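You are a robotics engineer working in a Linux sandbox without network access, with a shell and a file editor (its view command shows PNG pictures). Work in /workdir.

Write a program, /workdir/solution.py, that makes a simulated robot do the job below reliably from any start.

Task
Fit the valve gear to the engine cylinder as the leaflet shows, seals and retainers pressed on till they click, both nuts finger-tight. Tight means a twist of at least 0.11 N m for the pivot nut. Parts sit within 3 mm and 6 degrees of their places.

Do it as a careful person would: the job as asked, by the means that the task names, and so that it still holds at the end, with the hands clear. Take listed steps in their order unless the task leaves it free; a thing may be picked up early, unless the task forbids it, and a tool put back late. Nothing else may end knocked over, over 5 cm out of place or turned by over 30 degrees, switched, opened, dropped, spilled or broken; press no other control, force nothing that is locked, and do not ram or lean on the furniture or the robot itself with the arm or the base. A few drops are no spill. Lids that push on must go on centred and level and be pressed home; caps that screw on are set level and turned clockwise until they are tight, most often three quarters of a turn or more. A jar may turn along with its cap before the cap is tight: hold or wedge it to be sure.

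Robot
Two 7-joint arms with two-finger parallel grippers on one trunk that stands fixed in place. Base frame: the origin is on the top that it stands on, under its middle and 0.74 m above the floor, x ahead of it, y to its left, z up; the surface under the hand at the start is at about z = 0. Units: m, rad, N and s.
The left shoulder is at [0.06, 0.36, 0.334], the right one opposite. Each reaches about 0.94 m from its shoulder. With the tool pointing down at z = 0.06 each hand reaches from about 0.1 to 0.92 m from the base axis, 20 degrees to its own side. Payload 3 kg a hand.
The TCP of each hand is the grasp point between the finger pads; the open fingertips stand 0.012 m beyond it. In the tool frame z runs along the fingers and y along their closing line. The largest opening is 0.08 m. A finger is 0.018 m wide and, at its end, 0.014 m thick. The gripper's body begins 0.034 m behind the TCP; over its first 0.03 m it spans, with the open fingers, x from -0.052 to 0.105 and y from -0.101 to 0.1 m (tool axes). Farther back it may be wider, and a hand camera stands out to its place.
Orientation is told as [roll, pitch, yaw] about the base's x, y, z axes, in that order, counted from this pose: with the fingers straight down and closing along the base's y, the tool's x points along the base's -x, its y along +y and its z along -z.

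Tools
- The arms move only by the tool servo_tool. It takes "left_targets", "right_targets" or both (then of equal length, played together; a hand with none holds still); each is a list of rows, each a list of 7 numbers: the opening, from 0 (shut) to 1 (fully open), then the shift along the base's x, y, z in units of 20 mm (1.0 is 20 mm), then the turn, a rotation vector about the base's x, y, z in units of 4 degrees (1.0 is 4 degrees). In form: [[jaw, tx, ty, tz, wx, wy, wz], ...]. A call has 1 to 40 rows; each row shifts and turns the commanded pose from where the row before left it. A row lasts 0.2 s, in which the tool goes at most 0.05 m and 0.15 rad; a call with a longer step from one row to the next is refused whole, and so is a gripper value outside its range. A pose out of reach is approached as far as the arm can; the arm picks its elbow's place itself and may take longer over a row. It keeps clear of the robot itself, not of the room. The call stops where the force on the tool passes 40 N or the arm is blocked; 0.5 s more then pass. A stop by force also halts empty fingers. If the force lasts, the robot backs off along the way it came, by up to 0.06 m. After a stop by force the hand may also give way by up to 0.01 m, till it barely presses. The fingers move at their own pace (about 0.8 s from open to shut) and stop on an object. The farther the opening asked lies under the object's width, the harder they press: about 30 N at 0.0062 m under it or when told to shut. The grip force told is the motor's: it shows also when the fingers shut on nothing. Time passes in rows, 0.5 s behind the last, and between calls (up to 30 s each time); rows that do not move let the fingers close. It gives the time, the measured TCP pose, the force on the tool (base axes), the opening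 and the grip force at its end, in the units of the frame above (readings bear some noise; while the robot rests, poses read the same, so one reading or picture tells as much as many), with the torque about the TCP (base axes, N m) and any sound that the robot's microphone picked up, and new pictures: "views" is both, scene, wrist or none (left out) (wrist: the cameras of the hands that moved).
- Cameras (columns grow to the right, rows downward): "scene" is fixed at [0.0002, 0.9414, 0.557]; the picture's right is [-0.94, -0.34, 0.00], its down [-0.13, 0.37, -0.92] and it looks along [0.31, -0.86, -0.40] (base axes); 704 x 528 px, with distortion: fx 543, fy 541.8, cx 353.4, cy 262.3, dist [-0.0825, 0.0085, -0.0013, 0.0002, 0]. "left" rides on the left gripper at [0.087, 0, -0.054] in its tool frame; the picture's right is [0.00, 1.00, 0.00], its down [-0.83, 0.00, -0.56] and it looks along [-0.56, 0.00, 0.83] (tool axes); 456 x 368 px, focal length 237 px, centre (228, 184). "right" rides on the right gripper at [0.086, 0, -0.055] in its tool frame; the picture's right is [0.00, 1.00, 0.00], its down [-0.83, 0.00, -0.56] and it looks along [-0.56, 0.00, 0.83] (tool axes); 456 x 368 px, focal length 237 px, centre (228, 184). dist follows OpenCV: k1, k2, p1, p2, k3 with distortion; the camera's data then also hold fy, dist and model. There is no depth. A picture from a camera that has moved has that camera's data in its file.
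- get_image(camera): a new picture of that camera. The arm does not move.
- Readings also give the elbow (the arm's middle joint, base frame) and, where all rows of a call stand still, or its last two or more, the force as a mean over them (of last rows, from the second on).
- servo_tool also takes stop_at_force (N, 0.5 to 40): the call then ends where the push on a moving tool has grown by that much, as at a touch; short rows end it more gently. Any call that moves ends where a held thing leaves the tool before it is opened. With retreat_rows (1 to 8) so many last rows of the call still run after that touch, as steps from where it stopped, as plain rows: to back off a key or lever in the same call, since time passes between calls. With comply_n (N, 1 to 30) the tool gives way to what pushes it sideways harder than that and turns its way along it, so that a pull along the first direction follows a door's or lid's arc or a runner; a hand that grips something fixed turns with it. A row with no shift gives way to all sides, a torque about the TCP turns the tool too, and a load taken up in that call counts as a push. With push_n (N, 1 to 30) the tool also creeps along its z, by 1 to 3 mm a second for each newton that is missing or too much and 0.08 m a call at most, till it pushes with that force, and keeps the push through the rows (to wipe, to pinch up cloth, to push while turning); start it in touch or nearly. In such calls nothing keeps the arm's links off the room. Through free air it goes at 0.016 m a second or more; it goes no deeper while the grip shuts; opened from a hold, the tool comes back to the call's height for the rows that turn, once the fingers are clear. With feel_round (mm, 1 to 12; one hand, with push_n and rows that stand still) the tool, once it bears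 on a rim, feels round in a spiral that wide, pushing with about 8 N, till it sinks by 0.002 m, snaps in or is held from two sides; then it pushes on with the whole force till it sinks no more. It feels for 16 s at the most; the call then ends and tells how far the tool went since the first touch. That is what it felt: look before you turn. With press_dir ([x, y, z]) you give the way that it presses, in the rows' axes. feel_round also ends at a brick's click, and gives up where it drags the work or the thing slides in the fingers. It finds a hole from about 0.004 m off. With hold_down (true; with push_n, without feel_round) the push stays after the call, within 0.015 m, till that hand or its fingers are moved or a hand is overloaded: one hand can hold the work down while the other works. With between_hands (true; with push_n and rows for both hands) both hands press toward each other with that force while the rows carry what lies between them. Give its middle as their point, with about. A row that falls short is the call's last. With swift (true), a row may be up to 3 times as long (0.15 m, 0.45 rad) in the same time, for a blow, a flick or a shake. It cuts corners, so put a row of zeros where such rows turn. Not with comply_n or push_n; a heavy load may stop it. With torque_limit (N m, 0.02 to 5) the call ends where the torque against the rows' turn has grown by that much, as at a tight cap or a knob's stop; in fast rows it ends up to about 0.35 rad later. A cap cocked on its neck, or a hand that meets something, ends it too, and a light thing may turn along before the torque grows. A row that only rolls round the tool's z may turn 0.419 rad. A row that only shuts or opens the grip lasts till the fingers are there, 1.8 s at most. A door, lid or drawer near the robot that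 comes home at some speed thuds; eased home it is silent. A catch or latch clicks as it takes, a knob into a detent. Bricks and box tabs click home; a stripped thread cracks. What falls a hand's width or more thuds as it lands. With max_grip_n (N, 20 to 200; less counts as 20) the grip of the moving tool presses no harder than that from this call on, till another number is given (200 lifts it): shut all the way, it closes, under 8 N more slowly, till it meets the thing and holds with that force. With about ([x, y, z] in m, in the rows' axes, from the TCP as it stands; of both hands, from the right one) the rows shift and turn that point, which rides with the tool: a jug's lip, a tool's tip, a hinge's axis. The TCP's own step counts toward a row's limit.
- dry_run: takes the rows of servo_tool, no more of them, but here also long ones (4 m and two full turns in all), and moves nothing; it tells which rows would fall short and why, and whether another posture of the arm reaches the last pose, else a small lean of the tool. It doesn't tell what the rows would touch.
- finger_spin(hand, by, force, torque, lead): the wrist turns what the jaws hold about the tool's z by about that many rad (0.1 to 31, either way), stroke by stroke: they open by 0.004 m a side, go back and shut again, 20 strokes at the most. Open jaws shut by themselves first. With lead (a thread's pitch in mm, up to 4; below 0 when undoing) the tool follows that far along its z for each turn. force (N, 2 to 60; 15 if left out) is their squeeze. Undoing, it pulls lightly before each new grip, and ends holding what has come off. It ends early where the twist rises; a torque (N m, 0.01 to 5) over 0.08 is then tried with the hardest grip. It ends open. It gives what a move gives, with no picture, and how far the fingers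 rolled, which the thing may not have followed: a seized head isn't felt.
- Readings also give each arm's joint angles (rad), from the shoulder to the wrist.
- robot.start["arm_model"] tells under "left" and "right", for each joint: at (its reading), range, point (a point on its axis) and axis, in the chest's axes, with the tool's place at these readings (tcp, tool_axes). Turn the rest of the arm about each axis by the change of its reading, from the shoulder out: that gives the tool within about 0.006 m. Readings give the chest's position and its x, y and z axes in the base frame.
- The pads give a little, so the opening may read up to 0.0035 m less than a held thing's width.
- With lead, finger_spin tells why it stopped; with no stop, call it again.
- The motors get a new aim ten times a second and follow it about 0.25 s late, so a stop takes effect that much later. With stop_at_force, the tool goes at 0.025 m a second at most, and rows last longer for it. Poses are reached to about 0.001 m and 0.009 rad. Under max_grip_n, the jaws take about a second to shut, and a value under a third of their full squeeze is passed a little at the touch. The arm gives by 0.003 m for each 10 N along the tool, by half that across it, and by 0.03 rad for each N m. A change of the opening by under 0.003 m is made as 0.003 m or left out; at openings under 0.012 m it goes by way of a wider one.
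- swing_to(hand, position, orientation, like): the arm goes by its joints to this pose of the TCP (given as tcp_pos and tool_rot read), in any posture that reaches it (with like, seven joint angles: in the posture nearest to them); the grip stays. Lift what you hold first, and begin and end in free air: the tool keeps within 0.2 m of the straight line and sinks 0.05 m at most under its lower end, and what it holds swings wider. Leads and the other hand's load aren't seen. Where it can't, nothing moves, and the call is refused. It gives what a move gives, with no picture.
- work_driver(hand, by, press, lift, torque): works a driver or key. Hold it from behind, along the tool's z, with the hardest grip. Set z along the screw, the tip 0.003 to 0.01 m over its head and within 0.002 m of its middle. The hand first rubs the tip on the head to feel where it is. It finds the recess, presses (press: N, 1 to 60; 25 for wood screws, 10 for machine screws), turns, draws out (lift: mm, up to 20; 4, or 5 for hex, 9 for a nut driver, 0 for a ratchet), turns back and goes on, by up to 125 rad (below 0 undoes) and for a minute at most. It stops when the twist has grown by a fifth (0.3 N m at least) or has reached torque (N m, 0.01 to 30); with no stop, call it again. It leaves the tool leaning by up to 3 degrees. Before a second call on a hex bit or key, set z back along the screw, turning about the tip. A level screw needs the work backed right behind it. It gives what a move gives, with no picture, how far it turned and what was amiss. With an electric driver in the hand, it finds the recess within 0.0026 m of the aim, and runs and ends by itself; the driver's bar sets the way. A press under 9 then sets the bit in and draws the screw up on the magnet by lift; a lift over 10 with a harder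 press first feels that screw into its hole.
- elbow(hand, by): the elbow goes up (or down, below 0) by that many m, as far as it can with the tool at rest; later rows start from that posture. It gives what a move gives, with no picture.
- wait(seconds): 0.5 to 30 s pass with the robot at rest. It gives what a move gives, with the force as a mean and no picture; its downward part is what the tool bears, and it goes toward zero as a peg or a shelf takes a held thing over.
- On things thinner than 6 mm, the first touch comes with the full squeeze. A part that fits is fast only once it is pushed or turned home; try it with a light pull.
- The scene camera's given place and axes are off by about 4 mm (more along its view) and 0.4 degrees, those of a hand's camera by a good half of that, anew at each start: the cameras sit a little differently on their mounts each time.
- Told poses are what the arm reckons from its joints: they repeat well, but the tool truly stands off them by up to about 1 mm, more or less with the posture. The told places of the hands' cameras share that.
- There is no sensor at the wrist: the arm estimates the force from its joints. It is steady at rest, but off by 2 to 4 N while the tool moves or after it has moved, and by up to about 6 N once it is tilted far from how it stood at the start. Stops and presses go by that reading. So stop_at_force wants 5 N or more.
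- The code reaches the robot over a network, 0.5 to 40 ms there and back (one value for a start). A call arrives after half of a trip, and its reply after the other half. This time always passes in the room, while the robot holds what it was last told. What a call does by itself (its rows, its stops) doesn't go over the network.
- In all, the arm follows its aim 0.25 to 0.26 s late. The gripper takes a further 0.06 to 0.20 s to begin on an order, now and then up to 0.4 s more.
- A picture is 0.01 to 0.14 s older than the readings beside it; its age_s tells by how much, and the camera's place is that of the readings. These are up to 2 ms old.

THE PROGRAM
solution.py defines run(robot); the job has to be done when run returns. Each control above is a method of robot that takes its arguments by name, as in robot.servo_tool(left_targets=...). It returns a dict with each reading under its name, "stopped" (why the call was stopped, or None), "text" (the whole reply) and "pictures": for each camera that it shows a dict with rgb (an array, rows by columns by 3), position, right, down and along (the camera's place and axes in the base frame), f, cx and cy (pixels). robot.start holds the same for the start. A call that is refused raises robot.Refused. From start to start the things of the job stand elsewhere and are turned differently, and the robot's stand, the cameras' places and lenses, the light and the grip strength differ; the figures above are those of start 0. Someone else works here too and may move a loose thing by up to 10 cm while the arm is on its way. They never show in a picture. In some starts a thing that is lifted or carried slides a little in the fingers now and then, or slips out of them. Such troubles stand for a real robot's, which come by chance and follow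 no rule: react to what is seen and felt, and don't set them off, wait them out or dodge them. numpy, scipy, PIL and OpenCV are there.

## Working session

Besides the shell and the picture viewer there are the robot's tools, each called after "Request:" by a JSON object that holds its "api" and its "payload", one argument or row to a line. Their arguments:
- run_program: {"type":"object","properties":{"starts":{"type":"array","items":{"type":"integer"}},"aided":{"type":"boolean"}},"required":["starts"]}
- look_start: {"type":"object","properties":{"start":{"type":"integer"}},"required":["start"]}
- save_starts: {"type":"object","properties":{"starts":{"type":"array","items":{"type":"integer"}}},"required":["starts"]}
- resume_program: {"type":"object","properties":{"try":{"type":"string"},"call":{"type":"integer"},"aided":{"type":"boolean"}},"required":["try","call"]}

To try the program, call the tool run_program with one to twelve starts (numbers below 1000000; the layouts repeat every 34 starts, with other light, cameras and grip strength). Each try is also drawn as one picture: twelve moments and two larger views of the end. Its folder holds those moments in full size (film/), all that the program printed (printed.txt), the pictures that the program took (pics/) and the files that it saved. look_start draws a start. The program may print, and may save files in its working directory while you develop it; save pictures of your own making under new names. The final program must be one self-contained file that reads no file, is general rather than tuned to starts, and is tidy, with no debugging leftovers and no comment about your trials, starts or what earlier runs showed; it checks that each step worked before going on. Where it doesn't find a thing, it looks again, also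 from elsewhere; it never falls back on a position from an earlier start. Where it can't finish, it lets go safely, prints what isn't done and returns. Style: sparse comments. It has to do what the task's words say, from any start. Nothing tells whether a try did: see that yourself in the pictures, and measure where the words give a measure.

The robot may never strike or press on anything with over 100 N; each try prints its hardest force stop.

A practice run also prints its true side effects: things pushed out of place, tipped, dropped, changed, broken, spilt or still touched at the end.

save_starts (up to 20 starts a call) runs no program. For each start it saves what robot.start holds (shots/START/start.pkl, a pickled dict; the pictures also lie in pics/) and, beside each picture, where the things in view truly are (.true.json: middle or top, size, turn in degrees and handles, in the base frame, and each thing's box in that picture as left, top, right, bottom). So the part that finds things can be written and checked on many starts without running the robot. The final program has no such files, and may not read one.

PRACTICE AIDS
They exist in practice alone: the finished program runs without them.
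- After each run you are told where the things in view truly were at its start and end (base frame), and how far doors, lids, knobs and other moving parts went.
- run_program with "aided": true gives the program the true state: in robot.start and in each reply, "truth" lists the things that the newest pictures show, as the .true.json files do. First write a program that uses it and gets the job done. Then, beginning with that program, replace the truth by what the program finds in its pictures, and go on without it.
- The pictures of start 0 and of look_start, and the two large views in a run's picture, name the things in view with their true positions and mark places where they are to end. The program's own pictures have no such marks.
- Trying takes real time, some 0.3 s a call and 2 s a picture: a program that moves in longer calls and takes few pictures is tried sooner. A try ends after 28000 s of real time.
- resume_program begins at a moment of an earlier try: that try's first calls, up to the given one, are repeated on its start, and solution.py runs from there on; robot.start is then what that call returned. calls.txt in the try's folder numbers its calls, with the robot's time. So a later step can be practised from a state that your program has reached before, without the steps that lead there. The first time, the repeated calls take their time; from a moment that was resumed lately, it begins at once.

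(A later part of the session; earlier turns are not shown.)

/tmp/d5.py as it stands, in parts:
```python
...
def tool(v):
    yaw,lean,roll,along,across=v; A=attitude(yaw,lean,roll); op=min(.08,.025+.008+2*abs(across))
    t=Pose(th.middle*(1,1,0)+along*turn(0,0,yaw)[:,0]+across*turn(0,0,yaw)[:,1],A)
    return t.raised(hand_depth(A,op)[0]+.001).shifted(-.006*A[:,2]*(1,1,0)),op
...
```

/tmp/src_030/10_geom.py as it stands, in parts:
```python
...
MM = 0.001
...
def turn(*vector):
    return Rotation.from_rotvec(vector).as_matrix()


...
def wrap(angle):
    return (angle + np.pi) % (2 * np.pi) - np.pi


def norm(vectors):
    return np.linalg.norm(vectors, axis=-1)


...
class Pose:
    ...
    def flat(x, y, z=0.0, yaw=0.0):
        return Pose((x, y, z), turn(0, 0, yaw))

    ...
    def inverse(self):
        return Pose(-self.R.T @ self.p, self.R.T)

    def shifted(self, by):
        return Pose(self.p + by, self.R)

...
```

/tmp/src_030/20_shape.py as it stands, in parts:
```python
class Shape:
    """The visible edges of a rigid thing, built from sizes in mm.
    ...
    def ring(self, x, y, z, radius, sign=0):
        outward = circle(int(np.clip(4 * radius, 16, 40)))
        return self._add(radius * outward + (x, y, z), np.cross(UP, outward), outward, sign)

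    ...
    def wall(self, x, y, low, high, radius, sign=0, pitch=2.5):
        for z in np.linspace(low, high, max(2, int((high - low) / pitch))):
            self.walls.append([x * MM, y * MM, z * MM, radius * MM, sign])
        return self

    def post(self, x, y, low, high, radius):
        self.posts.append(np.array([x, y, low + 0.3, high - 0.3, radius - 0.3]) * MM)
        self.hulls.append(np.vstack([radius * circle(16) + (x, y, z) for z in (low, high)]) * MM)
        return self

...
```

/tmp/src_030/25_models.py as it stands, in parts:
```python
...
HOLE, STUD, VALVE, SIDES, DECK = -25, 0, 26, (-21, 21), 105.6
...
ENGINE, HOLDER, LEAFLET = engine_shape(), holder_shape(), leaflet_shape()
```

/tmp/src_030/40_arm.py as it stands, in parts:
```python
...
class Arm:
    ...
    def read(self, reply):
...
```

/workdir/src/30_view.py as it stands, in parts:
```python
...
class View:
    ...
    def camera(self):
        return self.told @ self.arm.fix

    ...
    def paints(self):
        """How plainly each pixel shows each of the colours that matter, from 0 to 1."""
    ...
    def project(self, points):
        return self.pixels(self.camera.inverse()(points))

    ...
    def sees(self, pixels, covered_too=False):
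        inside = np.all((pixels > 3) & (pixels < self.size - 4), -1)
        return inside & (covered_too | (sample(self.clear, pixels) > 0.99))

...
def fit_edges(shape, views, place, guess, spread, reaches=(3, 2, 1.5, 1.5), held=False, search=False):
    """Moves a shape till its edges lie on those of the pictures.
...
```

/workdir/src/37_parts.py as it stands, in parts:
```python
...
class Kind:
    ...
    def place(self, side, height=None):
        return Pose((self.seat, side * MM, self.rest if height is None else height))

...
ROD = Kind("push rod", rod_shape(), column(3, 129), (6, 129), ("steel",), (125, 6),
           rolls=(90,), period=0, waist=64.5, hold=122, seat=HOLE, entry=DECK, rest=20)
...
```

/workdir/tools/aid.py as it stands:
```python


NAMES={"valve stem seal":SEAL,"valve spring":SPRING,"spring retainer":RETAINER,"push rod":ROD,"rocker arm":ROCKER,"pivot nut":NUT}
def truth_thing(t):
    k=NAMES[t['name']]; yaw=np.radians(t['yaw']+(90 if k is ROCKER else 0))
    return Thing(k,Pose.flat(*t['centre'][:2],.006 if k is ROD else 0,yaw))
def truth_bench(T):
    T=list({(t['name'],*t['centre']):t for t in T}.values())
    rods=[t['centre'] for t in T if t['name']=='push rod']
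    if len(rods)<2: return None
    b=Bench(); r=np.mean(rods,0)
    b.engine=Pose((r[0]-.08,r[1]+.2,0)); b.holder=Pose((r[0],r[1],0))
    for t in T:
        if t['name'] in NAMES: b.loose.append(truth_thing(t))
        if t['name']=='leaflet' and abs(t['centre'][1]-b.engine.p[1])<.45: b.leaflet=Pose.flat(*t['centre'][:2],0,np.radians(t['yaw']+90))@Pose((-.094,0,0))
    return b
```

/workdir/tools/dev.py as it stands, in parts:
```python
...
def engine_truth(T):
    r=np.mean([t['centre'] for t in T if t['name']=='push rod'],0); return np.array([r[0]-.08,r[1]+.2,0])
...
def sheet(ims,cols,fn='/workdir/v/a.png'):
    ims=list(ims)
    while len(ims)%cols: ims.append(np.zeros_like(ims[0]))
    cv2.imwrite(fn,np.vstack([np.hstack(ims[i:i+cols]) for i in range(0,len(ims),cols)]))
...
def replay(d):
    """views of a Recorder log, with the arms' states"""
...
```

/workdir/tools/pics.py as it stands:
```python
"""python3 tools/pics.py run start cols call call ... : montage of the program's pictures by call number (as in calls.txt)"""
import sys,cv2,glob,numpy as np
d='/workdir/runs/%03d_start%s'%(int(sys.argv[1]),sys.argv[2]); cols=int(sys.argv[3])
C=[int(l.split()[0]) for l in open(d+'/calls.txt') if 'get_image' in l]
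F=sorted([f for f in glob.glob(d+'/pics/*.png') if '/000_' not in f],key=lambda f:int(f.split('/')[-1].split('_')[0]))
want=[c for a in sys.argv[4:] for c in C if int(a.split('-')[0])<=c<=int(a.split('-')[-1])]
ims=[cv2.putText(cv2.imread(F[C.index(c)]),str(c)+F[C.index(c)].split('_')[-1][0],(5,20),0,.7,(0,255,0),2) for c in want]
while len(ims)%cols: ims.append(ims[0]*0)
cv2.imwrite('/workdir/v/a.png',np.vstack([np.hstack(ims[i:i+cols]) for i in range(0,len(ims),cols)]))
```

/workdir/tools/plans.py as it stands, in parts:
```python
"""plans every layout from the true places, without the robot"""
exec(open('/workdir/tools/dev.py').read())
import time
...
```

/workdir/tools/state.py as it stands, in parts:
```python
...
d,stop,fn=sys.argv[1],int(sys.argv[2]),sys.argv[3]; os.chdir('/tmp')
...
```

```bash
cd /workdir; cat src/30_view.py | sed -n 1,110p; cat > /tmp/t2.py <<'E'
import sys
exec(open('tools/dev.py').read())
ims=[]
for s,c,lo in ((34,(.332,.332,.006),200),(36,(.312,.336,.006),110),(39,(.288,-.126,.006),102)):
    arms,V,log=replay(f'runs/031_start{s}')
    V=[v for v in V if lo<v.i<lo+60 and v.sees(v.project(np.array([c])))[0]]
    V=sorted(V,key=lambda v:norm(v.camera.p-c))[:4]
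    for v in V:
        p=v.project(np.array([c]))[0].astype(int); x0,y0=np.clip(p-20,0,v.size-40)
        im=cv2.resize(np.uint8(v.smooth[y0:y0+40,x0:x0+40,::-1]),None,fx=5,fy=5,interpolation=cv2.INTER_CUBIC)
        ims.append(im); print(s,v.i,norm(v.camera.p-c),{k:round(float(m[y0+10:y0+30,x0+10:x0+30].sum())) for k,m in v.paints.items()})
sheet(ims,4)
E
OMP_NUM_THREADS=1 python3 /tmp/t2.py
```

```text
SPOKES = 1.06 * unit(block(*[(-1, 0, 1)] * 3))


class View:
    """One picture of a hand's camera."""

    def __init__(self, picture, arm):
        self.arm, self.opening = arm, arm.opening
        self.told = camera_pose(picture)
        self.tool = self.told @ arm.mount.inverse()
        rgb = picture["rgb"].astype(np.float32)
        self.size = np.array(rgb.shape[1::-1])
        self.focal = np.array([picture["f"], picture.get("fy", picture["f"])])
        self.centre = np.array([picture["cx"], picture["cy"]]) - 0.5
        if picture.get("dist") is not None:
            lens = np.c_[np.r_[np.diag(self.focal), [[0, 0]]], np.r_[self.centre, 1]]
            rgb = cv2.undistort(rgb, lens, np.array(picture["dist"], float))
        self.smooth = cv2.GaussianBlur(rgb, (0, 0), 0.6)
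        self.clear = np.ones(rgb.shape[:2], np.float32)
        for side in (1, -1):
            for piece in FINGER:
                self.cover(balls(self.tool((piece + (0, self.opening / 2, 0)) * (1, side, 1)), 0.0003))
        self.beside_fingers = self.clear.copy()

    @property
    def camera(self):
        return self.told @ self.arm.fix

    def tint(self):
        """How much greener, bluer and lighter each pixel is than the wood round it, in logs."""
        red, green, blue = cv2.split(np.log(self.smooth + 8))
        colour = np.dstack([green - red, blue - green, (red + green + blue) / 3])
        ahead = self.on_plane(np.dstack(np.meshgrid(*map(np.arange, self.size))), 0)[..., 0]
        warm = (self.beside_fingers > 0) & (colour[..., 0] < -0.18) & (colour[..., 1] < -0.27)
        likely = warm & (ahead > 0.05) & (ahead < 0.6)
        wood = np.median(colour[likely] if likely.sum() > 2000 else colour.reshape(-1, 3), 0)
        for reach, spread in ((25, (0.12, 0.15, 0.8)), (10, (0.07, 0.09, 0.45))):
            alike = np.float32(np.all(np.abs(colour - wood) < spread, -1) * self.beside_fingers)
            wood = (cv2.GaussianBlur(colour * alike[..., None], (0, 0), reach) + 0.02 * wood) \
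                / (cv2.GaussianBlur(alike, (0, 0), reach)[..., None] + 0.02)
        return cv2.split(np.float32(colour - wood))

    def paints(self):
        """How plainly each pixel shows each of the colours that matter, from 0 to 1."""
        green, blue, light = self.tint()
        paints = {"pale": ramp(blue, 0.05, 0.15), "brown": ramp(0.5 * blue - green, 0.04, 0.1) * ramp(green, -0.02, -0.06),
                  "green": ramp(np.minimum(green + 0.3 * blue, green - blue), 0.08, 0.2) * ramp(light, 0.1, -0.1),
                  "brass": ramp(blue - 0.3 * np.minimum(light, 0), -0.08, -0.22),
                  "dark": ramp(blue + green, 0.05, 0.2) * ramp(light, -0.2, -0.45) * ramp(blue, -0.03, 0.05),
                  "steel": ramp(blue + 0.2 * np.maximum(light, 0), 0.04, 0.12) * ramp(light, -0.5, -0.25)}
        paints["any"] = np.max([*paints.values()], 0)
        paints["black"], paints["dim"] = paints["dark"] * ramp(green, 0.45, 0.3), ramp(light, -0.4, -0.7)
        return paints

    def pixels(self, local):
        return self.centre + self.focal * local[..., :2] / np.maximum(local[..., 2:], 1e-3)

    def project(self, points):
        return self.pixels(self.camera.inverse()(points))

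    def on_plane(self, pixels, z):
        camera = self.camera
        flat = (np.asarray(pixels) - self.centre) / self.focal
        rays = np.concatenate([flat, np.ones_like(flat[..., :1])], -1) @ camera.R.T
        return camera.p + rays * ((z - camera.p[2]) / np.minimum(rays[..., 2:], -1e-3))

    def cover(self, solid):
        """Marks the picture as out of sight within the hull of these balls."""
        local = self.camera.inverse()(solid[:, :3])[:, None] + solid[:, None, 3:] * SPOKES
        local = local[local[..., 2] > 0.01]
        if len(local):
            hull = cv2.convexHull(np.clip(self.pixels(local), -2e4, 2e4).round().astype(np.int32))
            cv2.fillConvexPoly(self.clear, hull, 0)
            cv2.polylines(self.clear, [hull], True, 0, 3)

    def sees(self, pixels, covered_too=False):
        inside = np.all((pixels > 3) & (pixels < self.size - 4), -1)
        return inside & (covered_too | (sample(self.clear, pixels) > 0.99))

    def shows(self, thing):
        return self.sees(self.project(thing.solid[:, :3])).mean() > 0.6

    def trace(self, rows, placed):
        """Pixels and outward normals of edge rows; placed is the thing in the camera's frame."""
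        pixels = self.pixels(placed(rows[:, :3]))
        along = unit(self.pixels(placed(rows[:, :3] + 1e-4 * rows[:, 3:6])) - pixels)
        normals = np.c_[along[:, 1], -along[:, 0]]
        outward = self.pixels(placed(rows[:, :3] + 1e-4 * rows[:, 6:9])) - pixels
        return pixels, normals * np.where(np.sum(normals * outward, 1) < 0, -1, 1)[:, None]

    def nearest_edges(self, pixels, normals, signs, reach):
        """Offsets along the normals to the likeliest edge within reach, with weights."""
        steps = np.arange(-reach - 1.5, reach + 1.6, 0.5)
        lines = pixels[:, None] + normals[:, None] * steps[:, None]
        along = np.c_[normals[:, 1], -normals[:, 0]][:, None]
        profile = sum(sample(self.smooth, lines + k * along) for k in (-0.8, 0, 0.8)) / 3
        slope = profile[:, 2:] - profile[:, :-2]
        strength = steepness(slope, signs[:, None]) * np.maximum(np.sqrt(90 / (profile.mean((1, 2)) + 20)), 1)[:, None]
        before, middle, after = strength[:, :-2], strength[:, 1:-1], strength[:, 2:]
        steps = steps[2:-2]
        peaks = (middle >= before) & (middle > after)
        merit = peaks * middle / (middle + 12) * np.exp(-0.7 * (steps / reach) ** 2)
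        best = np.arange(len(pixels)), merit.argmax(1)
        bend = np.minimum(before[best] - 2 * middle[best] + after[best], -1e-6)
        offset = steps[best[1]] + 0.5 * np.clip(0.5 * (before[best] - after[best]) / bend, -1, 1)
        return offset, peaks[best] * middle[best] ** 2 / (middle[best] ** 2 + 5 ** 2)


def steepness(slopes, signs):
34 204 0.34442581204085154 {'pale': 0, 'brown': 0, 'green': 0, 'brass': 74, 'dark': 0, 'steel': 3, 'any': 77, 'black': 0, 'dim': 35}
34 248 0.34449432506211186 {'pale': 0, 'brown': 0, 'green': 0, 'brass': 63, 'dark': 0, 'steel': 2, 'any': 65, 'black': 0, 'dim': 41}
34 236 0.3456214258404707 {'pale': 1, 'brown': 0, 'green': 0, 'brass': 96, 'dark': 0, 'steel': 2, 'any': 99, 'black': 0, 'dim': 23}
34 250 0.35175404759575973 {'pale': 2, 'brown': 0, 'green': 0, 'brass': 105, 'dark': 0, 'steel': 4, 'any': 109, 'black': 0, 'dim': 27}
36 149 0.33665599653058315 {'pale': 0, 'brown': 0, 'green': 0, 'brass': 110, 'dark': 0, 'steel': 1, 'any': 111, 'black': 0, 'dim': 53}
36 114 0.3386050649355381 {'pale': 0, 'brown': 0, 'green': 0, 'brass': 46, 'dark': 0, 'steel': 2, 'any': 47, 'black': 0, 'dim': 43}
36 147 0.3479286852215551 {'pale': 0, 'brown': 0, 'green': 0, 'brass': 106, 'dark': 0, 'steel': 1, 'any': 107, 'black': 0, 'dim': 26}
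36 116 0.360542743651845 {'pale': 0, 'brown': 3, 'green': 0, 'brass': 109, 'dark': 0, 'steel': 1, 'any': 113, 'black': 0, 'dim': 33}
39 118 0.29936355823646943 {'pale': 4, 'brown': 0, 'green': 0, 'brass': 139, 'dark': 2, 'steel': 8, 'any': 150, 'black': 2, 'dim': 39}
39 120 0.3040521830212702 {'pale': 0, 'brown': 0, 'green': 0, 'brass': 150, 'dark': 0, 'steel': 2, 'any': 152, 'black': 0, 'dim': 34}
39 114 0.33487744026733124 {'pale': 0, 'brown': 0, 'green': 0, 'brass': 66, 'dark': 0, 'steel': 3, 'any': 69, 'black': 0, 'dim': 23}
39 137 0.3384271561207818 {'pale': 2, 'brown': 0, 'green': 1, 'brass': 57, 'dark': 0, 'steel': 9, 'any': 66, 'black': 0, 'dim': 14}
```

View /workdir/v/a.png

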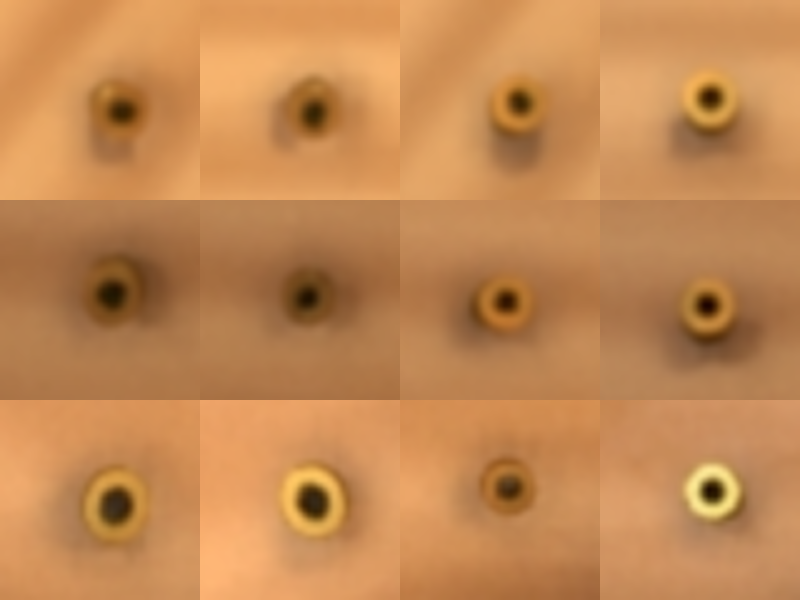

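```bash
cd /workdir; sed -n 228,260p runs/031_start34/log.txt | cut -c1-200; sed -n 1015,1040p runs/031_start34/calls.txt | cut -c1-150; python3 tools/pics.py 31 34 3 1005-1040
```

```text
  see [ 0.5  -0.12 -0.05] [0.53 0.38 0.4 ] 0.32 T[2, -1, 0]/90
  grip 0.0048 0.006 [-0.26 -0.05  0.34]
  load [(([0.23, 0.61, 0.03]), (0.45))]
   !! 979 servo_tool ['heard: thud']
DROPPED push rod [ 0.2  -0.06  0.17]
TROUBLE dropped on purpose [ 0.2  -0.06  0.17] 
  holder [  80.12 -200.42    0.66] [([0.1 , 0.11]), ([0.08, 0.12])]
survey 6 [('roc', 0.76, 'T[-1, 0, 0]/0'), ('roc', 0.76, 'T[3, 0, 0]/0'), ('spr', 0.6, 'T[1, 0, -1]/0'), ('spr', 0.64, 'T[1, 0, -1]/0'), ('nut', 0.63, 'T[1, -1, -1]/0'), ('nut', 0.76, 'T[2, -1, -1]/0')
  lies 0 [(90, 1.3)] T[-1, 1, 1]/90
  support push rod 0 1.3 0.7095051205743208
push rod 21 right True [-187.48 -125.51    5.37] 90 lean 0.80
  see [ 0.44  0.6  -0.02] [0.55] 0.59 T[0, 2, 1]/90
  see [-0.02  0.53 -0.04] [0.46 0.39] 0.44 T[0, 2, 1]/90
  see [ 0.02 -0.09  0.01] [0.46 0.39 0.34] 0.43 T[0, 2, 1]/90
  grip 0.0048 0.006 [-0.02 -0.54 -0.29]
  load [(([-0.07, -0.04, -0.01]), (0.32))]
  engine [ 0.22 -0.09  0.18] [0.2  0.61]
  load [(([-0.05,  0.31,  0.  ]), (0.46))]
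  held T[4, -1, -1]/177
  in -25.0  
  down 54.8 stopped in row 3 (right hand):
  feel 54.8
  home 41.8  
   !! 1030 servo_tool ['heard: thud']
  on post 1 push rod 21 0.2 [ 0.   -0.01 -0.05] -0.0 T[1, 42, -1]/0
  on post 3 push rod 21 0.96 [-0.26 -0.09  0.37] -0.0 T[0, 42, -1]/0
MEM 316 CPU 217
1015 1702.7 s get_image
1016 1703.9 s servo_tool
1017 1703.9 s get_image
1018 1707.8 s servo_tool
1019 1713.2 s swing_to
1020 1713.2 s dry_run
1021 1714.3 s servo_tool
1022 1714.3 s get_image
1023 1715.0 s servo_tool
1024 1715.0 s get_image
1025 1716.0 s servo_tool
1026 1718.4 s servo_tool
1027 1726.9 s servo_tool
1028 1729.0 s servo_tool
1029 1730.1 s servo_tool
1030 1749.6 s servo_tool
1031 1751.8 s servo_tool
1032 1753.5 s servo_tool
1033 1753.5 s get_image
1034 1755.7 s servo_tool
1035 1760.9 s swing_to
1036 1762.2 s servo_tool
1037 1762.2 s get_image
1038 1765.9 s swing_to
1039 1769.5 s swing_to
1040 1769.5 s get_image
```

View /workdir/v/a.png

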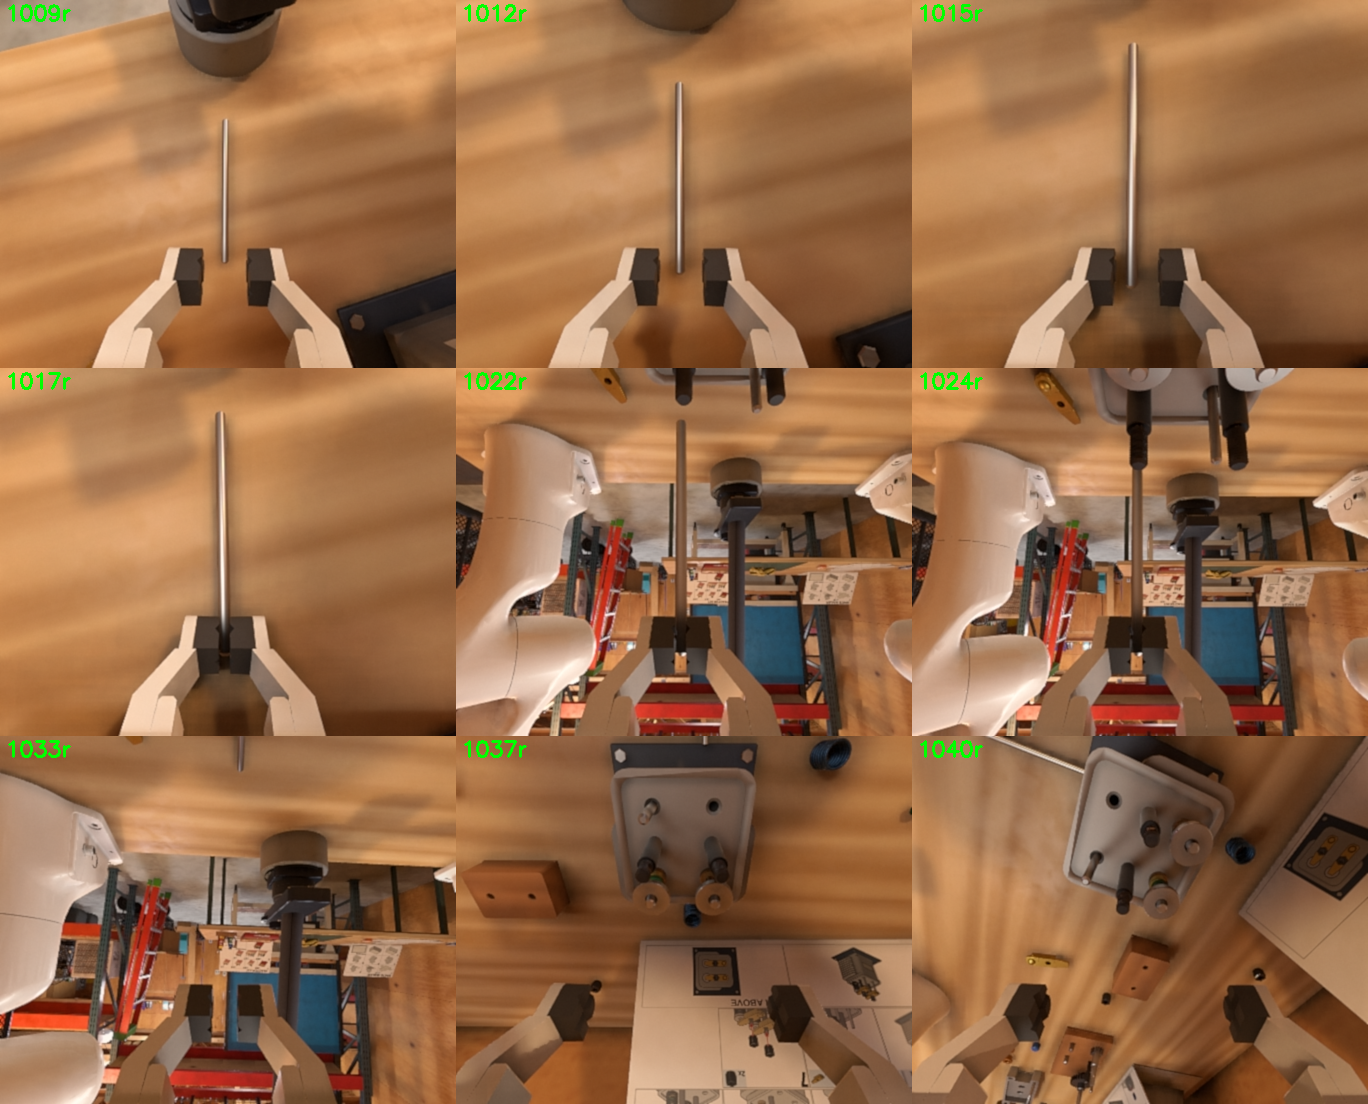

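```bash
cd /workdir; sed -n 110,190p src/30_view.py; cat src/20_shape.py src/25_models.py
```

```text
def steepness(slopes, signs):
    return np.where(signs == 0, norm(slopes) / np.sqrt(3), np.maximum(signs * slopes.mean(-1), 0))


def ramp(values, start, end):
    return np.clip((values - start) / (end - start), 0, 1)


def camera_pose(picture):
    axes = np.c_[picture["right"], picture["down"], picture["along"]]
    return Pose(picture["position"], Rotation.from_matrix(axes).as_matrix())


def sample(image, pixels):
    flat = np.clip(np.asarray(pixels, np.float32).reshape(-1, 2), -1e4, 1e4)
    padded = np.zeros((-(-max(len(flat), 1) // 512) * 512, 2), np.float32)
    padded[:len(flat)] = flat
    values = cv2.remap(image, padded.reshape(-1, 512, 2), None, cv2.INTER_LINEAR,
                       borderMode=cv2.BORDER_REPLICATE)
    values = values.reshape(-1, *image.shape[2:])[:len(flat)]
    return values.reshape(*np.shape(pixels)[:-1], *image.shape[2:])


def likeliest_values(shape, views, place, guess, spread, held=False, count=400):
    """Of many values round the guess, those that put the shape's edges on the strongest slopes."""
    trials = np.random.default_rng(0).normal(size=(count, len(guess))) * np.linspace(0, 1, count)[:, None] ** 0.5
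    merit = -0.01 * np.sum(trials ** 2, 1)
    for view in views:
        placed = place(guess, view)
        rows = shape.edges(placed.inverse().p)
        pixels, normals = view.trace(rows, placed)
        moves = [view.pixels(place(guess + 0.01 * step, view)(rows[:, :3])) - pixels for step in np.diag(spread)]
        pixels = pixels + np.tensordot(trials, moves, 1) / 0.01
        slope = sample(view.smooth, pixels + 0.8 * normals) - sample(view.smooth, pixels - 0.8 * normals)
        strength = steepness(slope, rows[:, 9])
        merit += np.sum(view.sees(pixels, held) * strength / (strength + 15), 1) / max(len(rows), 20)
    return guess + trials[merit.argmax()] * spread


def fit_edges(shape, views, place, guess, spread, reaches=(3, 2, 1.5, 1.5), held=False, search=False):
    """Moves a shape till its edges lie on those of the pictures.

    place(values, view) is the shape's pose in that camera's frame; spread is how far the values
    may be off the guess. Gives the values and the share of edges met in each picture.
    """
    guess, spread = np.array(guess, float), np.array(spread, float)
    values = likeliest_values(shape, views, place, guess, spread, held) if search else guess.copy()
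    for reach in reaches:
        matches = []
        for view in views:
            placed = place(values, view)
            rows = shape.edges(placed.inverse().p)
            pixels, normals = view.trace(rows, placed)
            seen = view.sees(pixels, held)
            rows, pixels, normals = rows[seen], pixels[seen], normals[seen]
            offset, weight = view.nearest_edges(pixels, normals, rows[:, 9], reach)
            matches.append((view, rows[:, :3], normals, np.sum(pixels * normals, 1) + offset, weight))

        def misses(trial):
            return [np.sum(view.pixels(place(trial, view)(points)) * normals, 1) - target
                    for view, points, normals, target, _ in matches]

        weights = np.concatenate([match[4] for match in matches])
        error = np.concatenate(misses(values))
        slopes = np.column_stack([(np.concatenate(misses(values + 1e-3 * step)) - error) / 1e-3
                                  for step in np.diag(spread)])
        change = np.zeros(len(values))
        for _ in range(5):
            trust = weights / (1 + ((error + slopes @ change) / (0.3 * reach)) ** 2) ** 2
            change = -np.linalg.solve(slopes.T @ (trust[:, None] * slopes) + np.eye(len(values)),
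                                      slopes.T @ (trust * error) + (values - guess) / spread)
        values += change * spread
    support = [np.sum(match[4] * (np.abs(miss) < 0.8)) / max(len(miss), 20)
               for match, miss in zip(matches, misses(values))]
    return values, np.array(support)


class Shape:
    """The visible edges of a rigid thing, built from sizes in mm.

    An edge's sign is +1 where its outer side is the brighter one, 0 where that is open.
    """

    def __init__(self):
        self.fixed, self.walls, self.posts, self.prisms, self.hulls = [], [], [], [], []

    def _add(self, points, along, outward, sign):
        columns = np.broadcast_arrays(np.array(points) * MM, along, outward)
        self.fixed.append(np.c_[np.hstack(columns), np.full(len(points), sign)])
        return self

    def ring(self, x, y, z, radius, sign=0):
        outward = circle(int(np.clip(4 * radius, 16, 40)))
        return self._add(radius * outward + (x, y, z), np.cross(UP, outward), outward, sign)

    def line(self, start, end, sign=0, pitch=4):
        start, end = np.array(start, float), np.array(end, float)
        count = max(2, int(norm(end - start) / pitch))
        points = start + (end - start) * ((np.arange(count) + 0.5) / count)[:, None]
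        along = unit(end - start)
        outward = np.cross(along, UP) if abs(along[2]) < 0.9 else unit(start * (1, 1, 0))
        return self._add(points, along, outward, sign)

    def outline(self, corners, z, sign=0, pitch=4, skip=0.0):
        """Corners go anticlockwise; skip leaves out that much at each one."""
        corners = np.c_[corners, np.full(len(corners), z)]
        for start, end in zip(corners, np.roll(corners, -1, 0)):
            gap = skip * unit(end - start)
            self.line(start + gap, end - gap, sign, pitch)
        return self

    def wall(self, x, y, low, high, radius, sign=0, pitch=2.5):
        for z in np.linspace(low, high, max(2, int((high - low) / pitch))):
            self.walls.append([x * MM, y * MM, z * MM, radius * MM, sign])
        return self

    def post(self, x, y, low, high, radius):
        self.posts.append(np.array([x, y, low + 0.3, high - 0.3, radius - 0.3]) * MM)
        self.hulls.append(np.vstack([radius * circle(16) + (x, y, z) for z in (low, high)]) * MM)
        return self

    def prism(self, corners, low, high):
        corners = np.c_[corners, np.full(len(corners), low)] * MM
        normals = np.r_[unit(np.cross(np.roll(corners, -1, 0) - corners, UP)), [UP, -UP]]
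        levels = np.r_[np.sum(normals[:-2] * corners, 1), high * MM, -low * MM]
        self.prisms.append((normals, levels - 0.3 * MM))
        self.hulls.append(np.r_[corners, corners + (high - low) * MM * UP])
        return self

    def shade(self, other, offset):
        """Lets another shape, standing at the offset, hide this one's edges."""
        x, y, z = offset
        self.posts += [post + (x, y, z, z, 2 * MM) for post in other.posts]
        self.prisms += [(normals, levels + normals @ offset + 2 * MM) for normals, levels in other.prisms]

    def hides(self, points, eye):
        rays = eye - points
        rays[np.abs(rays) < 1e-9] = 1e-9
        hidden = np.zeros(len(points), bool)
        for x, y, low, high, radius in self.posts:
            offset = points[:, :2] - (x, y)
            a = np.sum(rays[:, :2] ** 2, 1)
            b = np.sum(offset * rays[:, :2], 1)
            root = b * b - a * (np.sum(offset ** 2, 1) - radius ** 2)
            half = np.sqrt(np.maximum(root, 0))
            ends = (np.array([[low], [high]]) - points[:, 2]) / rays[:, 2]
            enter = np.maximum((-b - half) / a, ends.min(0))
            leave = np.minimum((-b + half) / a, ends.max(0))
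            hidden |= (leave > np.maximum(enter, 0) + 1e-4) & (enter < 1)
        for normals, levels in self.prisms:
            slopes = rays @ normals.T + 1e-12
            ends = (levels - points @ normals.T) / slopes
            enter = np.where(slopes < 0, ends, -np.inf).max(1)
            leave = np.where(slopes > 0, ends, np.inf).min(1)
            hidden |= (leave > np.maximum(enter, 0) + 1e-4) & (enter < 1)
        return hidden

    def edges(self, eye):
        """Rows of point, tangent, outward direction and sign, as seen from the eye."""
        rows = list(self.fixed)
        if self.walls:
            walls = np.array(self.walls)
            toward = (eye - walls[:, :3]) * (1, 1, 0)
            cosine = np.minimum(walls[:, 3] / norm(toward), 1)[:, None]
            toward = unit(toward)
            for side in (1, -1):
                outward = cosine * toward + side * np.sqrt(1 - cosine ** 2) * np.cross(UP, toward)
                points = walls[:, :3] + walls[:, 3:4] * outward
                rows.append(np.c_[points, np.tile(UP, (len(walls), 1)), outward, walls[:, 4]])
        rows = np.vstack(rows)
        return rows[~self.hides(rows[:, :3], eye)]


def rectangle(x0, x1, half_width):
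    return [(x1, -half_width), (x1, half_width), (x0, half_width), (x0, -half_width)]


def block(x, y, z):
    return np.array(list(itertools.product(x, y, z))) * MM


# One finger from its pad outward, in the tool's frame.
FINGER = [block((-9, 9), (-0.5, 14), (-7, 12)),
          np.r_[block((-9, 9), (7, 15), (-5,)), block((-11, 11), (14, 27), (-26,))],
          block((-11, 11), (4, 27), (-45, -26))]

# The engine's frame stands on the bench under its middle, with x toward the valves (mm).
HOLE, STUD, VALVE, SIDES, DECK = -25, 0, 26, (-21, 21), 105.6
SOCKETS = -24, 24


def engine_shape(fitted=()):
    shape = Shape().outline(rectangle(-65, 65, 70), 4.6, 1, 6, 3)
    shape.prism(rectangle(-48, 48, 49), 11, 100).prism(rectangle(-20, 57, 57), 20, 95)
    for y in SIDES:
        shape.ring(HOLE, y, 103.3, 3.44, 1).ring(HOLE, y, DECK, 5.45)
        shape.ring(STUD, y, DECK, 5.4, 1).wall(STUD, y, 108, 148, 5.4, 1)
        shape.wall(STUD, y, 153, 165, 3.92, 1).ring(STUD, y, 165.8, 3.92, 1)
        shape.ring(VALVE, y, DECK, 7.73).ring(VALVE, y, 110.2, 7.73)
        shape.wall(VALVE, y, 113, 148, 3.24).ring(VALVE, y, 149.4, 3.24)
        shape.post(STUD, y, 100, 150.1, 5.4).post(STUD, y, 100, 165.8, 3.92)
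        shape.post(VALVE, y, 100, 110.2, 7.73).post(VALVE, y, 100, 149.4, 3.24)
    for kind, side in fitted:
        shape.shade(kind.shape, kind.place(side).p)
    return shape


def holder_shape():
    shape = Shape().outline(rectangle(-29, 29, 45), 41, 0, 5, 3).outline(rectangle(-29, 29, 45), 0, 1, 5, 3)
    for y in SOCKETS:
        shape.wall(0, y, 45, 133, 3, pitch=6)
    return shape.prism(rectangle(-29, 29, 45), 0, 41)


def on_leaflet(across, up):
    """The leaflet's frame stands at the middle of its foot line, with x toward its back."""
    return np.stack(np.broadcast_arrays(0.577 * np.array(up), across, up), -1).reshape(-1, 3)


def leaflet_shape():
    corners = on_leaflet((-211, -211, 211, 211), (262, 0, 0, 262))
    return functools.reduce(lambda shape, ends: shape.line(*ends, 0, 8), zip(corners, corners[1:]), Shape())


ENGINE, HOLDER, LEAFLET = engine_shape(), holder_shape(), leaflet_shape()
```

```bash
cd /workdir; cat src/40_arm.py src/10_geom.py
```

```text
# Folded out to the arm's own side, with the shoulder's bulge turned away from the work.
HOME = np.array([0.8, -0.45, -1.6, 1.95, -0.45, 1.2, -0.8])


class Arm:
    """One arm; fix corrects its camera's mount, and engine is where this arm finds the engine."""

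    def __init__(self, robot, name):
        self.robot, self.name, self.jaw = robot, name, WIDEST
        self.fix, self.engine, self.load, self.heard, self.shaft = Pose(), None, None, "", []
        self.read(robot.start)
        self.aim = self.pose
        self.mount = self.pose.inverse() @ camera_pose(robot.start["pictures"][name])
        self.body = Body(robot.start, name, self.pose)
        self.parked = self.body.solid(HOME)

    def read(self, reply):
        roll, pitch, yaw = reply[self.name + "_tool_rot"]
        self.pose = Pose(reply[self.name + "_tcp_pos"], attitude(yaw, pitch, roll))
        self.opening = reply[self.name + "_grip_width"]
        self.joints = np.array(reply[self.name + "_joint angles"])
        self.stopped = reply.get("stopped") or ""
        self.heard += str(reply.get("heard", ""))
        return reply

    def check_load(self):
        if self.load and ("left the tool" in self.stopped or self.opening < 0.002):
            self.load = None
            raise Slip("a part slipped out of the fingers")

    def rows(self, poses):
        return [[self.jaw / WIDEST, *((after.p - before.p) / 0.02).tolist(),
                 *(turn_of(after.R @ before.R.T) / np.radians(4)).tolist()]
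                for before, after in zip([self.aim, *poses], poses)]

    def reaches(self, poses):
        return "short" not in self.robot.dry_run(**{self.name + "_targets": self.rows(poses)})["text"]

    def play(self, poses, **options):
        """Takes one row to each of the poses; tells whether the arm went through them all."""
        for first in range(0, len(poses), 40):
            batch = poses[first:first + 40]
            reply = self.read(self.robot.servo_tool(**{self.name + "_targets": self.rows(batch)}, **options))
            cut_short = self.stopped or "out of reach" in reply["text"]
            if "row's line" in self.stopped:
                way = unit(batch[-1].p - self.aim.p)
                self.aim = self.aim.shifted(way * (way @ (self.pose.p - self.aim.p)))
            else:
                self.aim = self.pose if cut_short or "push_n" in options else batch[-1]
            self.check_load()
            if cut_short:
                return False
        return True

    def move(self, *targets, step=0.04, **options):
        poses = [self.aim]
        for target in targets:
            poses += between(poses[-1], target, step)
        return self.play(poses[1:], **options)

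    def go(self, *targets, **options):
        """A move that must not meet anything."""
        if not self.move(*targets, **options) or norm(self.pose.p - self.aim.p) > 0.005:
            raise Trouble("the hand did not get through")

    def creep(self, *targets):
        """The same among the things on the bench, ready to stop at a touch."""
        self.go(*targets, step=0.02, stop_at_force=14)

    def sink(self, depth, force, step=0.001):
        """Goes straight down; tells whether that force stopped it on the way."""
        return not self.move(self.aim.raised(-depth), step=step, stop_at_force=force)

    def feel_round(self, radius):
        self.play([self.aim] * 2, push_n=10, feel_round=radius)

    def swing(self, joints, pose=None):
        """Goes by the joints to the posture; tells whether it got there."""
        pose = pose or self.body.forward(joints)[0]
        angles = Rotation.from_matrix(pose.R @ FINGERS_DOWN).as_euler("xyz")
        try:
            self.read(self.robot.swing_to(hand=self.name, position=pose.p.tolist(),
                                          orientation=angles.tolist(), like=joints.tolist()))
        except self.robot.Refused:
            say('  refused', self.name, self.joints, joints)
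            return False
        self.aim = self.pose if self.stopped or norm(self.pose.p - pose.p) > 0.005 else pose
        self.shaft = []
        self.check_load()
        return not self.stopped

    def withdraw(self):
        """Goes back up the way by which the hand came down."""
        if not self.load and self.jaw == 0:
            self.let_go(0.008)
        if self.shaft[1:]:
            steps = [step for low, high in zip(self.shaft[::-1], self.shaft[-2::-1]) for step in between(low, high, 0.003)]
            here = min(steps, key=lambda step: abs(step.p[2] - self.aim.p[2]))
            above = [Pose(pose.p + (self.aim.p - here.p) * (1, 1, 0), pose.R @ here.R.T @ self.aim.R)
                     for pose in self.shaft[::-1] if pose.p[2] > self.aim.p[2] + 0.005]
            if above:
                self.move(self.aim.raised(0.005), *above, step=0.025)

    def spin(self, **options):
        reply = self.read(self.robot.finger_spin(hand=self.name, **options))
        self.aim, self.jaw = self.pose, self.opening
        return abs(reply["fingers rolled"])

    def settle(self, pose):
        """Comes down on the pose, anew till the arm sticks close enough to it."""
        aim = pose
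        self.move(aim, step=0.005)
        for _ in range(5):
            miss = (pose.p - self.pose.p) * (1, 1, 0)
            if norm(miss) < 0.00035:
                break
            aim = aim.shifted(0.5 * miss)
            self.move(aim.raised(0.004), aim, step=0.002)

    def grip(self, width):
        self.jaw = float(np.clip(width, 0, WIDEST))
        self.play([self.aim])

    def let_go(self, room):
        self.load = None
        self.grip(self.opening + room)

    def look(self):
        return View(self.robot.get_image(camera=self.name)["pictures"][self.name], self)
"""Fits seals, springs, retainers, push rods, rocker arms and nuts to the engine cylinder."""
import collections
import contextlib
import functools
import itertools
import operator

import cv2
import numpy as np
from scipy import ndimage
from scipy.spatial import KDTree
from scipy.spatial.distance import cdist
from scipy.spatial.transform import Rotation

MM = 0.001
UP = np.array([0.0, 0.0, 1.0])
FINGERS_DOWN = np.diag([-1.0, 1.0, -1.0])
WIDEST = 0.08


class Trouble(Exception):
    """A step did not work out."""


class Lost(Trouble):
    """A part is not where it was thought to be."""


class Slip(Lost):
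    """A part has left the fingers."""


def turn(*vector):
    return Rotation.from_rotvec(vector).as_matrix()


def turn_of(matrix):
    return Rotation.from_matrix(matrix).as_rotvec()


def attitude(yaw=0.0, pitch=0.0, roll=0.0):
    return turn(0, 0, yaw) @ turn(0, pitch, 0) @ turn(roll, 0, 0) @ FINGERS_DOWN


def wrap(angle):
    return (angle + np.pi) % (2 * np.pi) - np.pi


def norm(vectors):
    return np.linalg.norm(vectors, axis=-1)


def unit(vectors):
    return vectors / np.maximum(norm(vectors), 1e-12)[..., None]


def circle(count):
    angles = np.linspace(0, 2 * np.pi, count, endpoint=False)
    return np.c_[np.cos(angles), np.sin(angles), np.zeros(count)]


class Pose:
    def __init__(self, place=(0, 0, 0), axes=np.eye(3)):
        self.p, self.R = np.array(place, float), np.array(axes, float)

    @staticmethod
    def flat(x, y, z=0.0, yaw=0.0):
        return Pose((x, y, z), turn(0, 0, yaw))

    @staticmethod
    def step(six):
        return Pose(six[:3], turn(*six[3:6]))

    @property
    def yaw(self):
        return np.arctan2(self.R[1, 0], self.R[0, 0])

    def __matmul__(self, other):
        return Pose(self(other.p), self.R @ other.R)

    def __call__(self, points):
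        return np.asarray(points) @ self.R.T + self.p

    def inverse(self):
        return Pose(-self.R.T @ self.p, self.R.T)

    def shifted(self, by):
        return Pose(self.p + by, self.R)

    def raised(self, by):
        return self.shifted(by * UP)


def between(start, end, step=0.04, swing=0.12):
    shift, twist = end.p - start.p, turn_of(end.R @ start.R.T)
    count = int(max(1, np.ceil(norm(shift) / step), np.ceil(norm(twist) / swing)))
    return [Pose(start.p + share * shift, turn(*share * twist) @ start.R)
            for share in np.arange(1, count + 1) / count]
```

```bash
cd /workdir; nproc; cat >> tools/dev.py <<'E'
import re
def logged(d):
    """views of a run with the calibrations as logged; arms get .engine"""
    arms,V,log=replay(d); txt=open(d+'/log.txt').read(); num=lambda s:np.array(s.split(),float)
    rods=list({round(t['centre'][1],2):t for v in V[:14] for t in v.truth if t['name']=='push rod'}.values()); E=engine_truth(rods)
    for h,a in arms.items():
        m=re.findall(r'calib %s \[(.*?)\] \[(.*?)\]'%h,txt)
        if not m: a.engine=Pose(E); continue
        a.fix=Pose(num(m[-1][0])/1000,turn(*num(m[-1][1])/1000))
        C=[v for v in V if v.arm is a and abs(v.tool.p[2]-.225)<.004 and norm((v.tool.p-E)[:2])<.045][:5]
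        val,s=fit_edges(ENGINE,C,lambda x,v:v.camera.inverse()@Pose.flat(*x),np.r_[E,0],[.003,.003,.003,.02],(5,3,2,1.5,1.5))
        a.engine=Pose.flat(*val)
    return arms,V,log,E
E
cat > /tmp/t3.py <<'E'
import sys
exec(open('tools/dev.py').read())
END=Shape().wall(0,0,89,128,3,pitch=2).ring(0,0,129,3).post(0,0,0,129,3)
def job(d):
    arms,V,log,E=logged(d); out=[]; present={-21:None,21:None}
    for side in SIDES:
        for i,(n,k,o) in enumerate(log):
            if any(t['name']=='push rod' and norm(np.array(t['centre'])-E-(-.025,side*MM,.085))<.003 for t in o.get('truth') or []): present[side]=i; break
    if present[-21] is None: return []
    for v in V:
        if v.i>present[-21]-120 and norm((v.tool.p-E)[:2])<.06 and v.tool.p[2]>.15 and v.opening>.008 and v.i<(present[21] or 1e9)+12:
            for side in SIDES:
                val,s=fit_edges(END,[v],lambda x,v:v.camera.inverse()@v.arm.engine@ROD.place(side).shifted(x),np.zeros(3),(.0005,.0005,.001),search=True)
                sh=v.sees(v.project((v.arm.engine@ROD.place(side))([[0,0,.09],[0,0,.129]]))).all()
                if sh: out.append((d[-2:],v.i,side,present[side] is not None and v.i>=present[side],round(s[0],2),round(v.tool.p[2],3),round(v.opening,3),round(wrap(v.tool.yaw-np.pi),1)))
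    return out
import multiprocessing as mp
with mp.Pool(4) as p: R=sum(p.map(job,sorted(glob.glob('runs/031_*')+glob.glob('runs/030_*')[:8])),[])
pickle.dump(R,open('/tmp/R.pkl','wb'))
for pres in (True,False):
    for lab,f in (('near',lambda r:r[6]<.02),('far',lambda r:r[6]>.07),('mid',lambda r:.02<r[6]<.07)):
        print(pres,lab,np.sort([r[4] for r in R if r[3]==pres and f(r)]))
E
OMP_NUM_THREADS=1 python3 /tmp/t3.py
```

```text
2
True near [0.18 0.19 0.23 0.28 0.34 0.51 0.56 0.56 0.57 0.59 0.59 0.61 0.61 0.63 0.63 0.64 0.65 0.66 0.67 0.68 0.7  0.71 0.71 0.73 0.74 0.76 0.77 0.78 0.79 0.82 0.83 0.84 0.9
 0.9 ]
True far [0.37 0.48 0.5  0.51 0.52 0.52 0.54 0.54 0.56 0.58 0.6  0.6  0.61 0.62 0.65 0.66 0.66 0.67 0.69 0.7  0.7  0.71 0.71 0.72 0.77 0.78 0.79]
True mid []
False near [0.03 0.05 0.05 0.06 0.06 0.07 0.07 0.1  0.1  0.12 0.33 0.37]
False far [0.05 0.07 0.07 0.08 0.11 0.12 0.12 0.14 0.14 0.15 0.15 0.17 0.17 0.18 0.22 0.23 0.29 0.29 0.29 0.3  0.31]
False mid [0.03 0.04 0.04 0.04 0.05 0.05 0.05 0.05 0.06 0.06 0.06 0.07 0.07 0.07 0.07 0.08 0.08 0.08 0.08 0.08 0.08 0.08 0.08 0.08 0.08 0.08 0.08 0.08 0.09 0.09 0.09 0.09 0.09
 0.09 0.09 0.09 0.09 0.09 0.09 0.1  0.1  0.1  0.1  0.1  0.1  0.1  0.1  0.1  0.1  0.1  0.11 0.11 0.11 0.11 0.11 0.11 0.11 0.11 0.11 0.12 0.12 0.12 0.12 0.12 0.12 0.12
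 0.13 0.13 0.13 0.13 0.13 0.14 0.14 0.14 0.14 0.14 0.15 0.16 0.17 0.17 0.17 0.18 0.18 0.2  0.22 0.22 0.23 0.25]
```

```bash
cd /workdir; for s in 34 36 37 39; do echo == $s; awk '/^push rod/{f=1} f' runs/031_start$s/log.txt | grep -E '^push rod|held|  in |down|home|feel|DROPPED|staged|grip' | cut -c1-120; done
```

```text
== 34
push rod -21 right True [  79.82 -175.98   70.76] 0 lean 0.00
  grip 0.0051 0.006 [-0.15 -0.01  0.15]
DROPPED push rod [ 0.18 -0.06  0.15]
push rod -21 right True [  80.34 -223.27   70.47] 0 lean 0.00
  grip 0.0051 0.006 [-0.65 -0.18  0.28]
  held T[0, 0, -2]/0
  in -7.0  thud
  down 7.2 
  home -0.8 stopped in row 14 (right hand) thud
push rod 21 left True [-152.73  -88.83    4.2 ] 90 lean 0.80
  grip 0.0048 0.006 [-0.26 -0.05  0.34]
DROPPED push rod [ 0.2  -0.06  0.17]
push rod 21 right True [-187.48 -125.51    5.37] 90 lean 0.80
  grip 0.0048 0.006 [-0.02 -0.54 -0.29]
  held T[4, -1, -1]/177
  in -25.0  
  down 54.8 stopped in row 3 (right hand):
  feel 54.8
  home 41.8  
== 36
push rod -21 right True [  79.61 -175.92   70.19] 0 lean 0.00
  grip 0.0052 0.006 [-0.25 -0.81  0.21]
DROPPED push rod [ 0.16 -0.06  0.16]
push rod -21 left False [-189.89 -145.28    2.83] 90 lean 0.30
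  grip 0.0042 0.006 [ 0.25 -0.33  0.88]
  staged [419.73 381.04   2.55] 90 T[0, 1, 0]/90
push rod -21 left True [ 82.69 297.98   4.23] 90 lean 0.80
  grip 0.0047 0.006 [-1.37 -0.64 -0.34]
  held T[1, 0, 1]/1
  in -7.0  
  down 26.2 stopped in row 16 (left hand):
  feel 26.2
  home 14.0 stopped in row 2 (left hand):  
push rod 21 right True [  78.82 -224.42   70.29] 0 lean 0.00
  grip 0.0052 0.006 [-0.3   0.2   0.37]
DROPPED push rod [0.42 0.38 0.14]
push rod 21 left True [ 85.46 303.19   3.33] 90 lean 0.80
  grip 0.0044 0.006 [-0.1  -1.04  0.8 ]
  held T[0, 0, 1]/180
  in -6.6  
  down 25.2 stopped in row 16 (left hand):
  feel 25.2
  home 11.8 stopped in row 2 (left hand):  
== 37
push rod -21 left True [  79.54 -175.97   70.63] 0 lean 0.00
  grip 0.0055 0.006 [ 0.2  -0.13  0.51]
DROPPED push rod [ 0.2  -0.08  0.17]
push rod -21 left False [ -72.66 -156.71    4.22] 90 lean 0.00
  grip 0.0047 0.006 [ 0.1  -0.3   0.52]
  staged [200.55 -59.65   2.01] 90 T[-4, -2, -1]/90
push rod -21 left True [-133.75 -138.99    3.35] 90 lean 0.90
  grip 0.0047 0.006 [-0.02 -0.39 -0.18]
  held T[-1, -1, 0]/1
  in -6.7  
  down 25.6 stopped in row 16 (left hand):
  feel 25.6
  home 8.6 stopped in row 2 (left hand):  
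push rod 21 left True [  79.13 -223.83   71.33] 0 lean 0.00
  grip 0.0055 0.006 [0.1  0.18 0.77]
DROPPED push rod [ 0.2  -0.08  0.17]
push rod 21 right False [-130.06 -145.33    3.32] 90 lean 0.01
  grip 0.0047 0.006 [-0.41 -0.67  0.54]
  staged [ 280.62 -119.56    2.01] 90 T[0, 0, -1]/90
push rod 21 left True [ -58.01 -199.56    4.08] 90 lean 0.80
  grip 0.0047 0.006 [-0.25  0.38  0.29]
  held T[1, 0, -1]/180
  in -6.5  
  down 9.3 stopped in row 19 (left hand):
  feel 9.3
  home 8.9 stopped in row 2 (left hand):  
== 39
push rod -21 right True [  79.82 -224.74   70.82] 0 lean 0.00
  grip 0.0053 0.006 [ 0.29  0.64 -0.13]
DROPPED push rod [0.4  0.36 0.15]
push rod -21 right True [  80.1 -176.5   70.2] 0 lean 0.00
  grip 0.0053 0.006 [-0.99  0.52  0.76]
  held T[-1, -1, -1]/0
  in -6.9  
  down 7.0 
  home -0.8 stopped in row 12 (right hand) 
push rod 21 left False [ 64.98 247.31   3.8 ] 90 lean 0.00
  grip 0.0044 0.006 [ 0.43 -0.47 -0.57]
  staged [420.46 260.26   2.44] 90 T[0, 1, -1]/90
push rod 21 left True [ 82.33 179.46   2.83] 90 lean 0.80
push rod 21 left False [ 80.33 180.17   3.67] 90 lean 0.00
  grip 0.0044 0.006 [-0.11  0.04 -0.13]
  staged [400.85 360.34   2.44] 90 T[1, -2, -1]/90
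push rod 21 left True [ 62.15 281.54   3.65] 90 lean 0.80
  grip 0.0044 0.006 [-0.45 -0.01 -0.8 ]
DROPPED push rod [0.4  0.38 0.17]
push rod 21 right True [ 21.41 351.07   3.47] 90 lean 0.80
  grip 0.0044 0.006 [-0.18 -0.04 -0.45]
  held T[1, 0, 1]/0
  in -6.9  
  down 10.0 
  feel 10.0
  home 9.8 stopped in row 2 (right hand): 
```

```bash
cd /workdir; cat > /tmp/t4.py <<'E'
import glob,re,collections
D=collections.defaultdict(list)
for f in sorted(glob.glob('runs/02[4-9]*/log.txt')+glob.glob('runs/03*/log.txt')):
    k=None
    for l in open(f):
        m=re.match(r'(seal|spring|retainer|push rod|rocker arm|nut) -?21',l)
        if m: k=m.group(1)
        m=re.match(r'  (in|feel) (\S+)(.*)',l)
        if m: D[k,m.group(1)].append(float(m.group(2)))
for k,v in sorted(D.items()):
    print(k,len(v),sorted(collections.Counter(round(x) for x in v).items()))
E
python3 /tmp/t4.py
```

```text
('nut', 'in') 60 [(-6, 19), (-5, 33), (-4, 5), (1, 1), (2, 2)]
('push rod', 'feel') 6 [(9, 1), (10, 1), (25, 1), (26, 2), (55, 1)]
('push rod', 'in') 70 [(-78, 1), (-25, 1), (-8, 4), (-7, 50), (-6, 14)]
('retainer', 'in') 72 [(-17, 1), (-16, 7), (-15, 12), (-14, 9), (-9, 1), (-8, 3), (-7, 27), (-6, 11), (-5, 1)]
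('rocker arm', 'in') 58 [(-17, 1), (-16, 2), (-15, 2), (-8, 2), (-7, 40), (-6, 10), (-5, 1)]
('seal', 'in') 77 [(-40, 17), (-39, 16), (-38, 6), (-18, 1), (-13, 1), (-7, 22), (-6, 12), (-5, 1), (-4, 1)]
('spring', 'feel') 6 [(4, 1), (5, 1), (9, 1), (10, 3)]
('spring', 'in') 68 [(-8, 1), (-7, 59), (-6, 8)]
```

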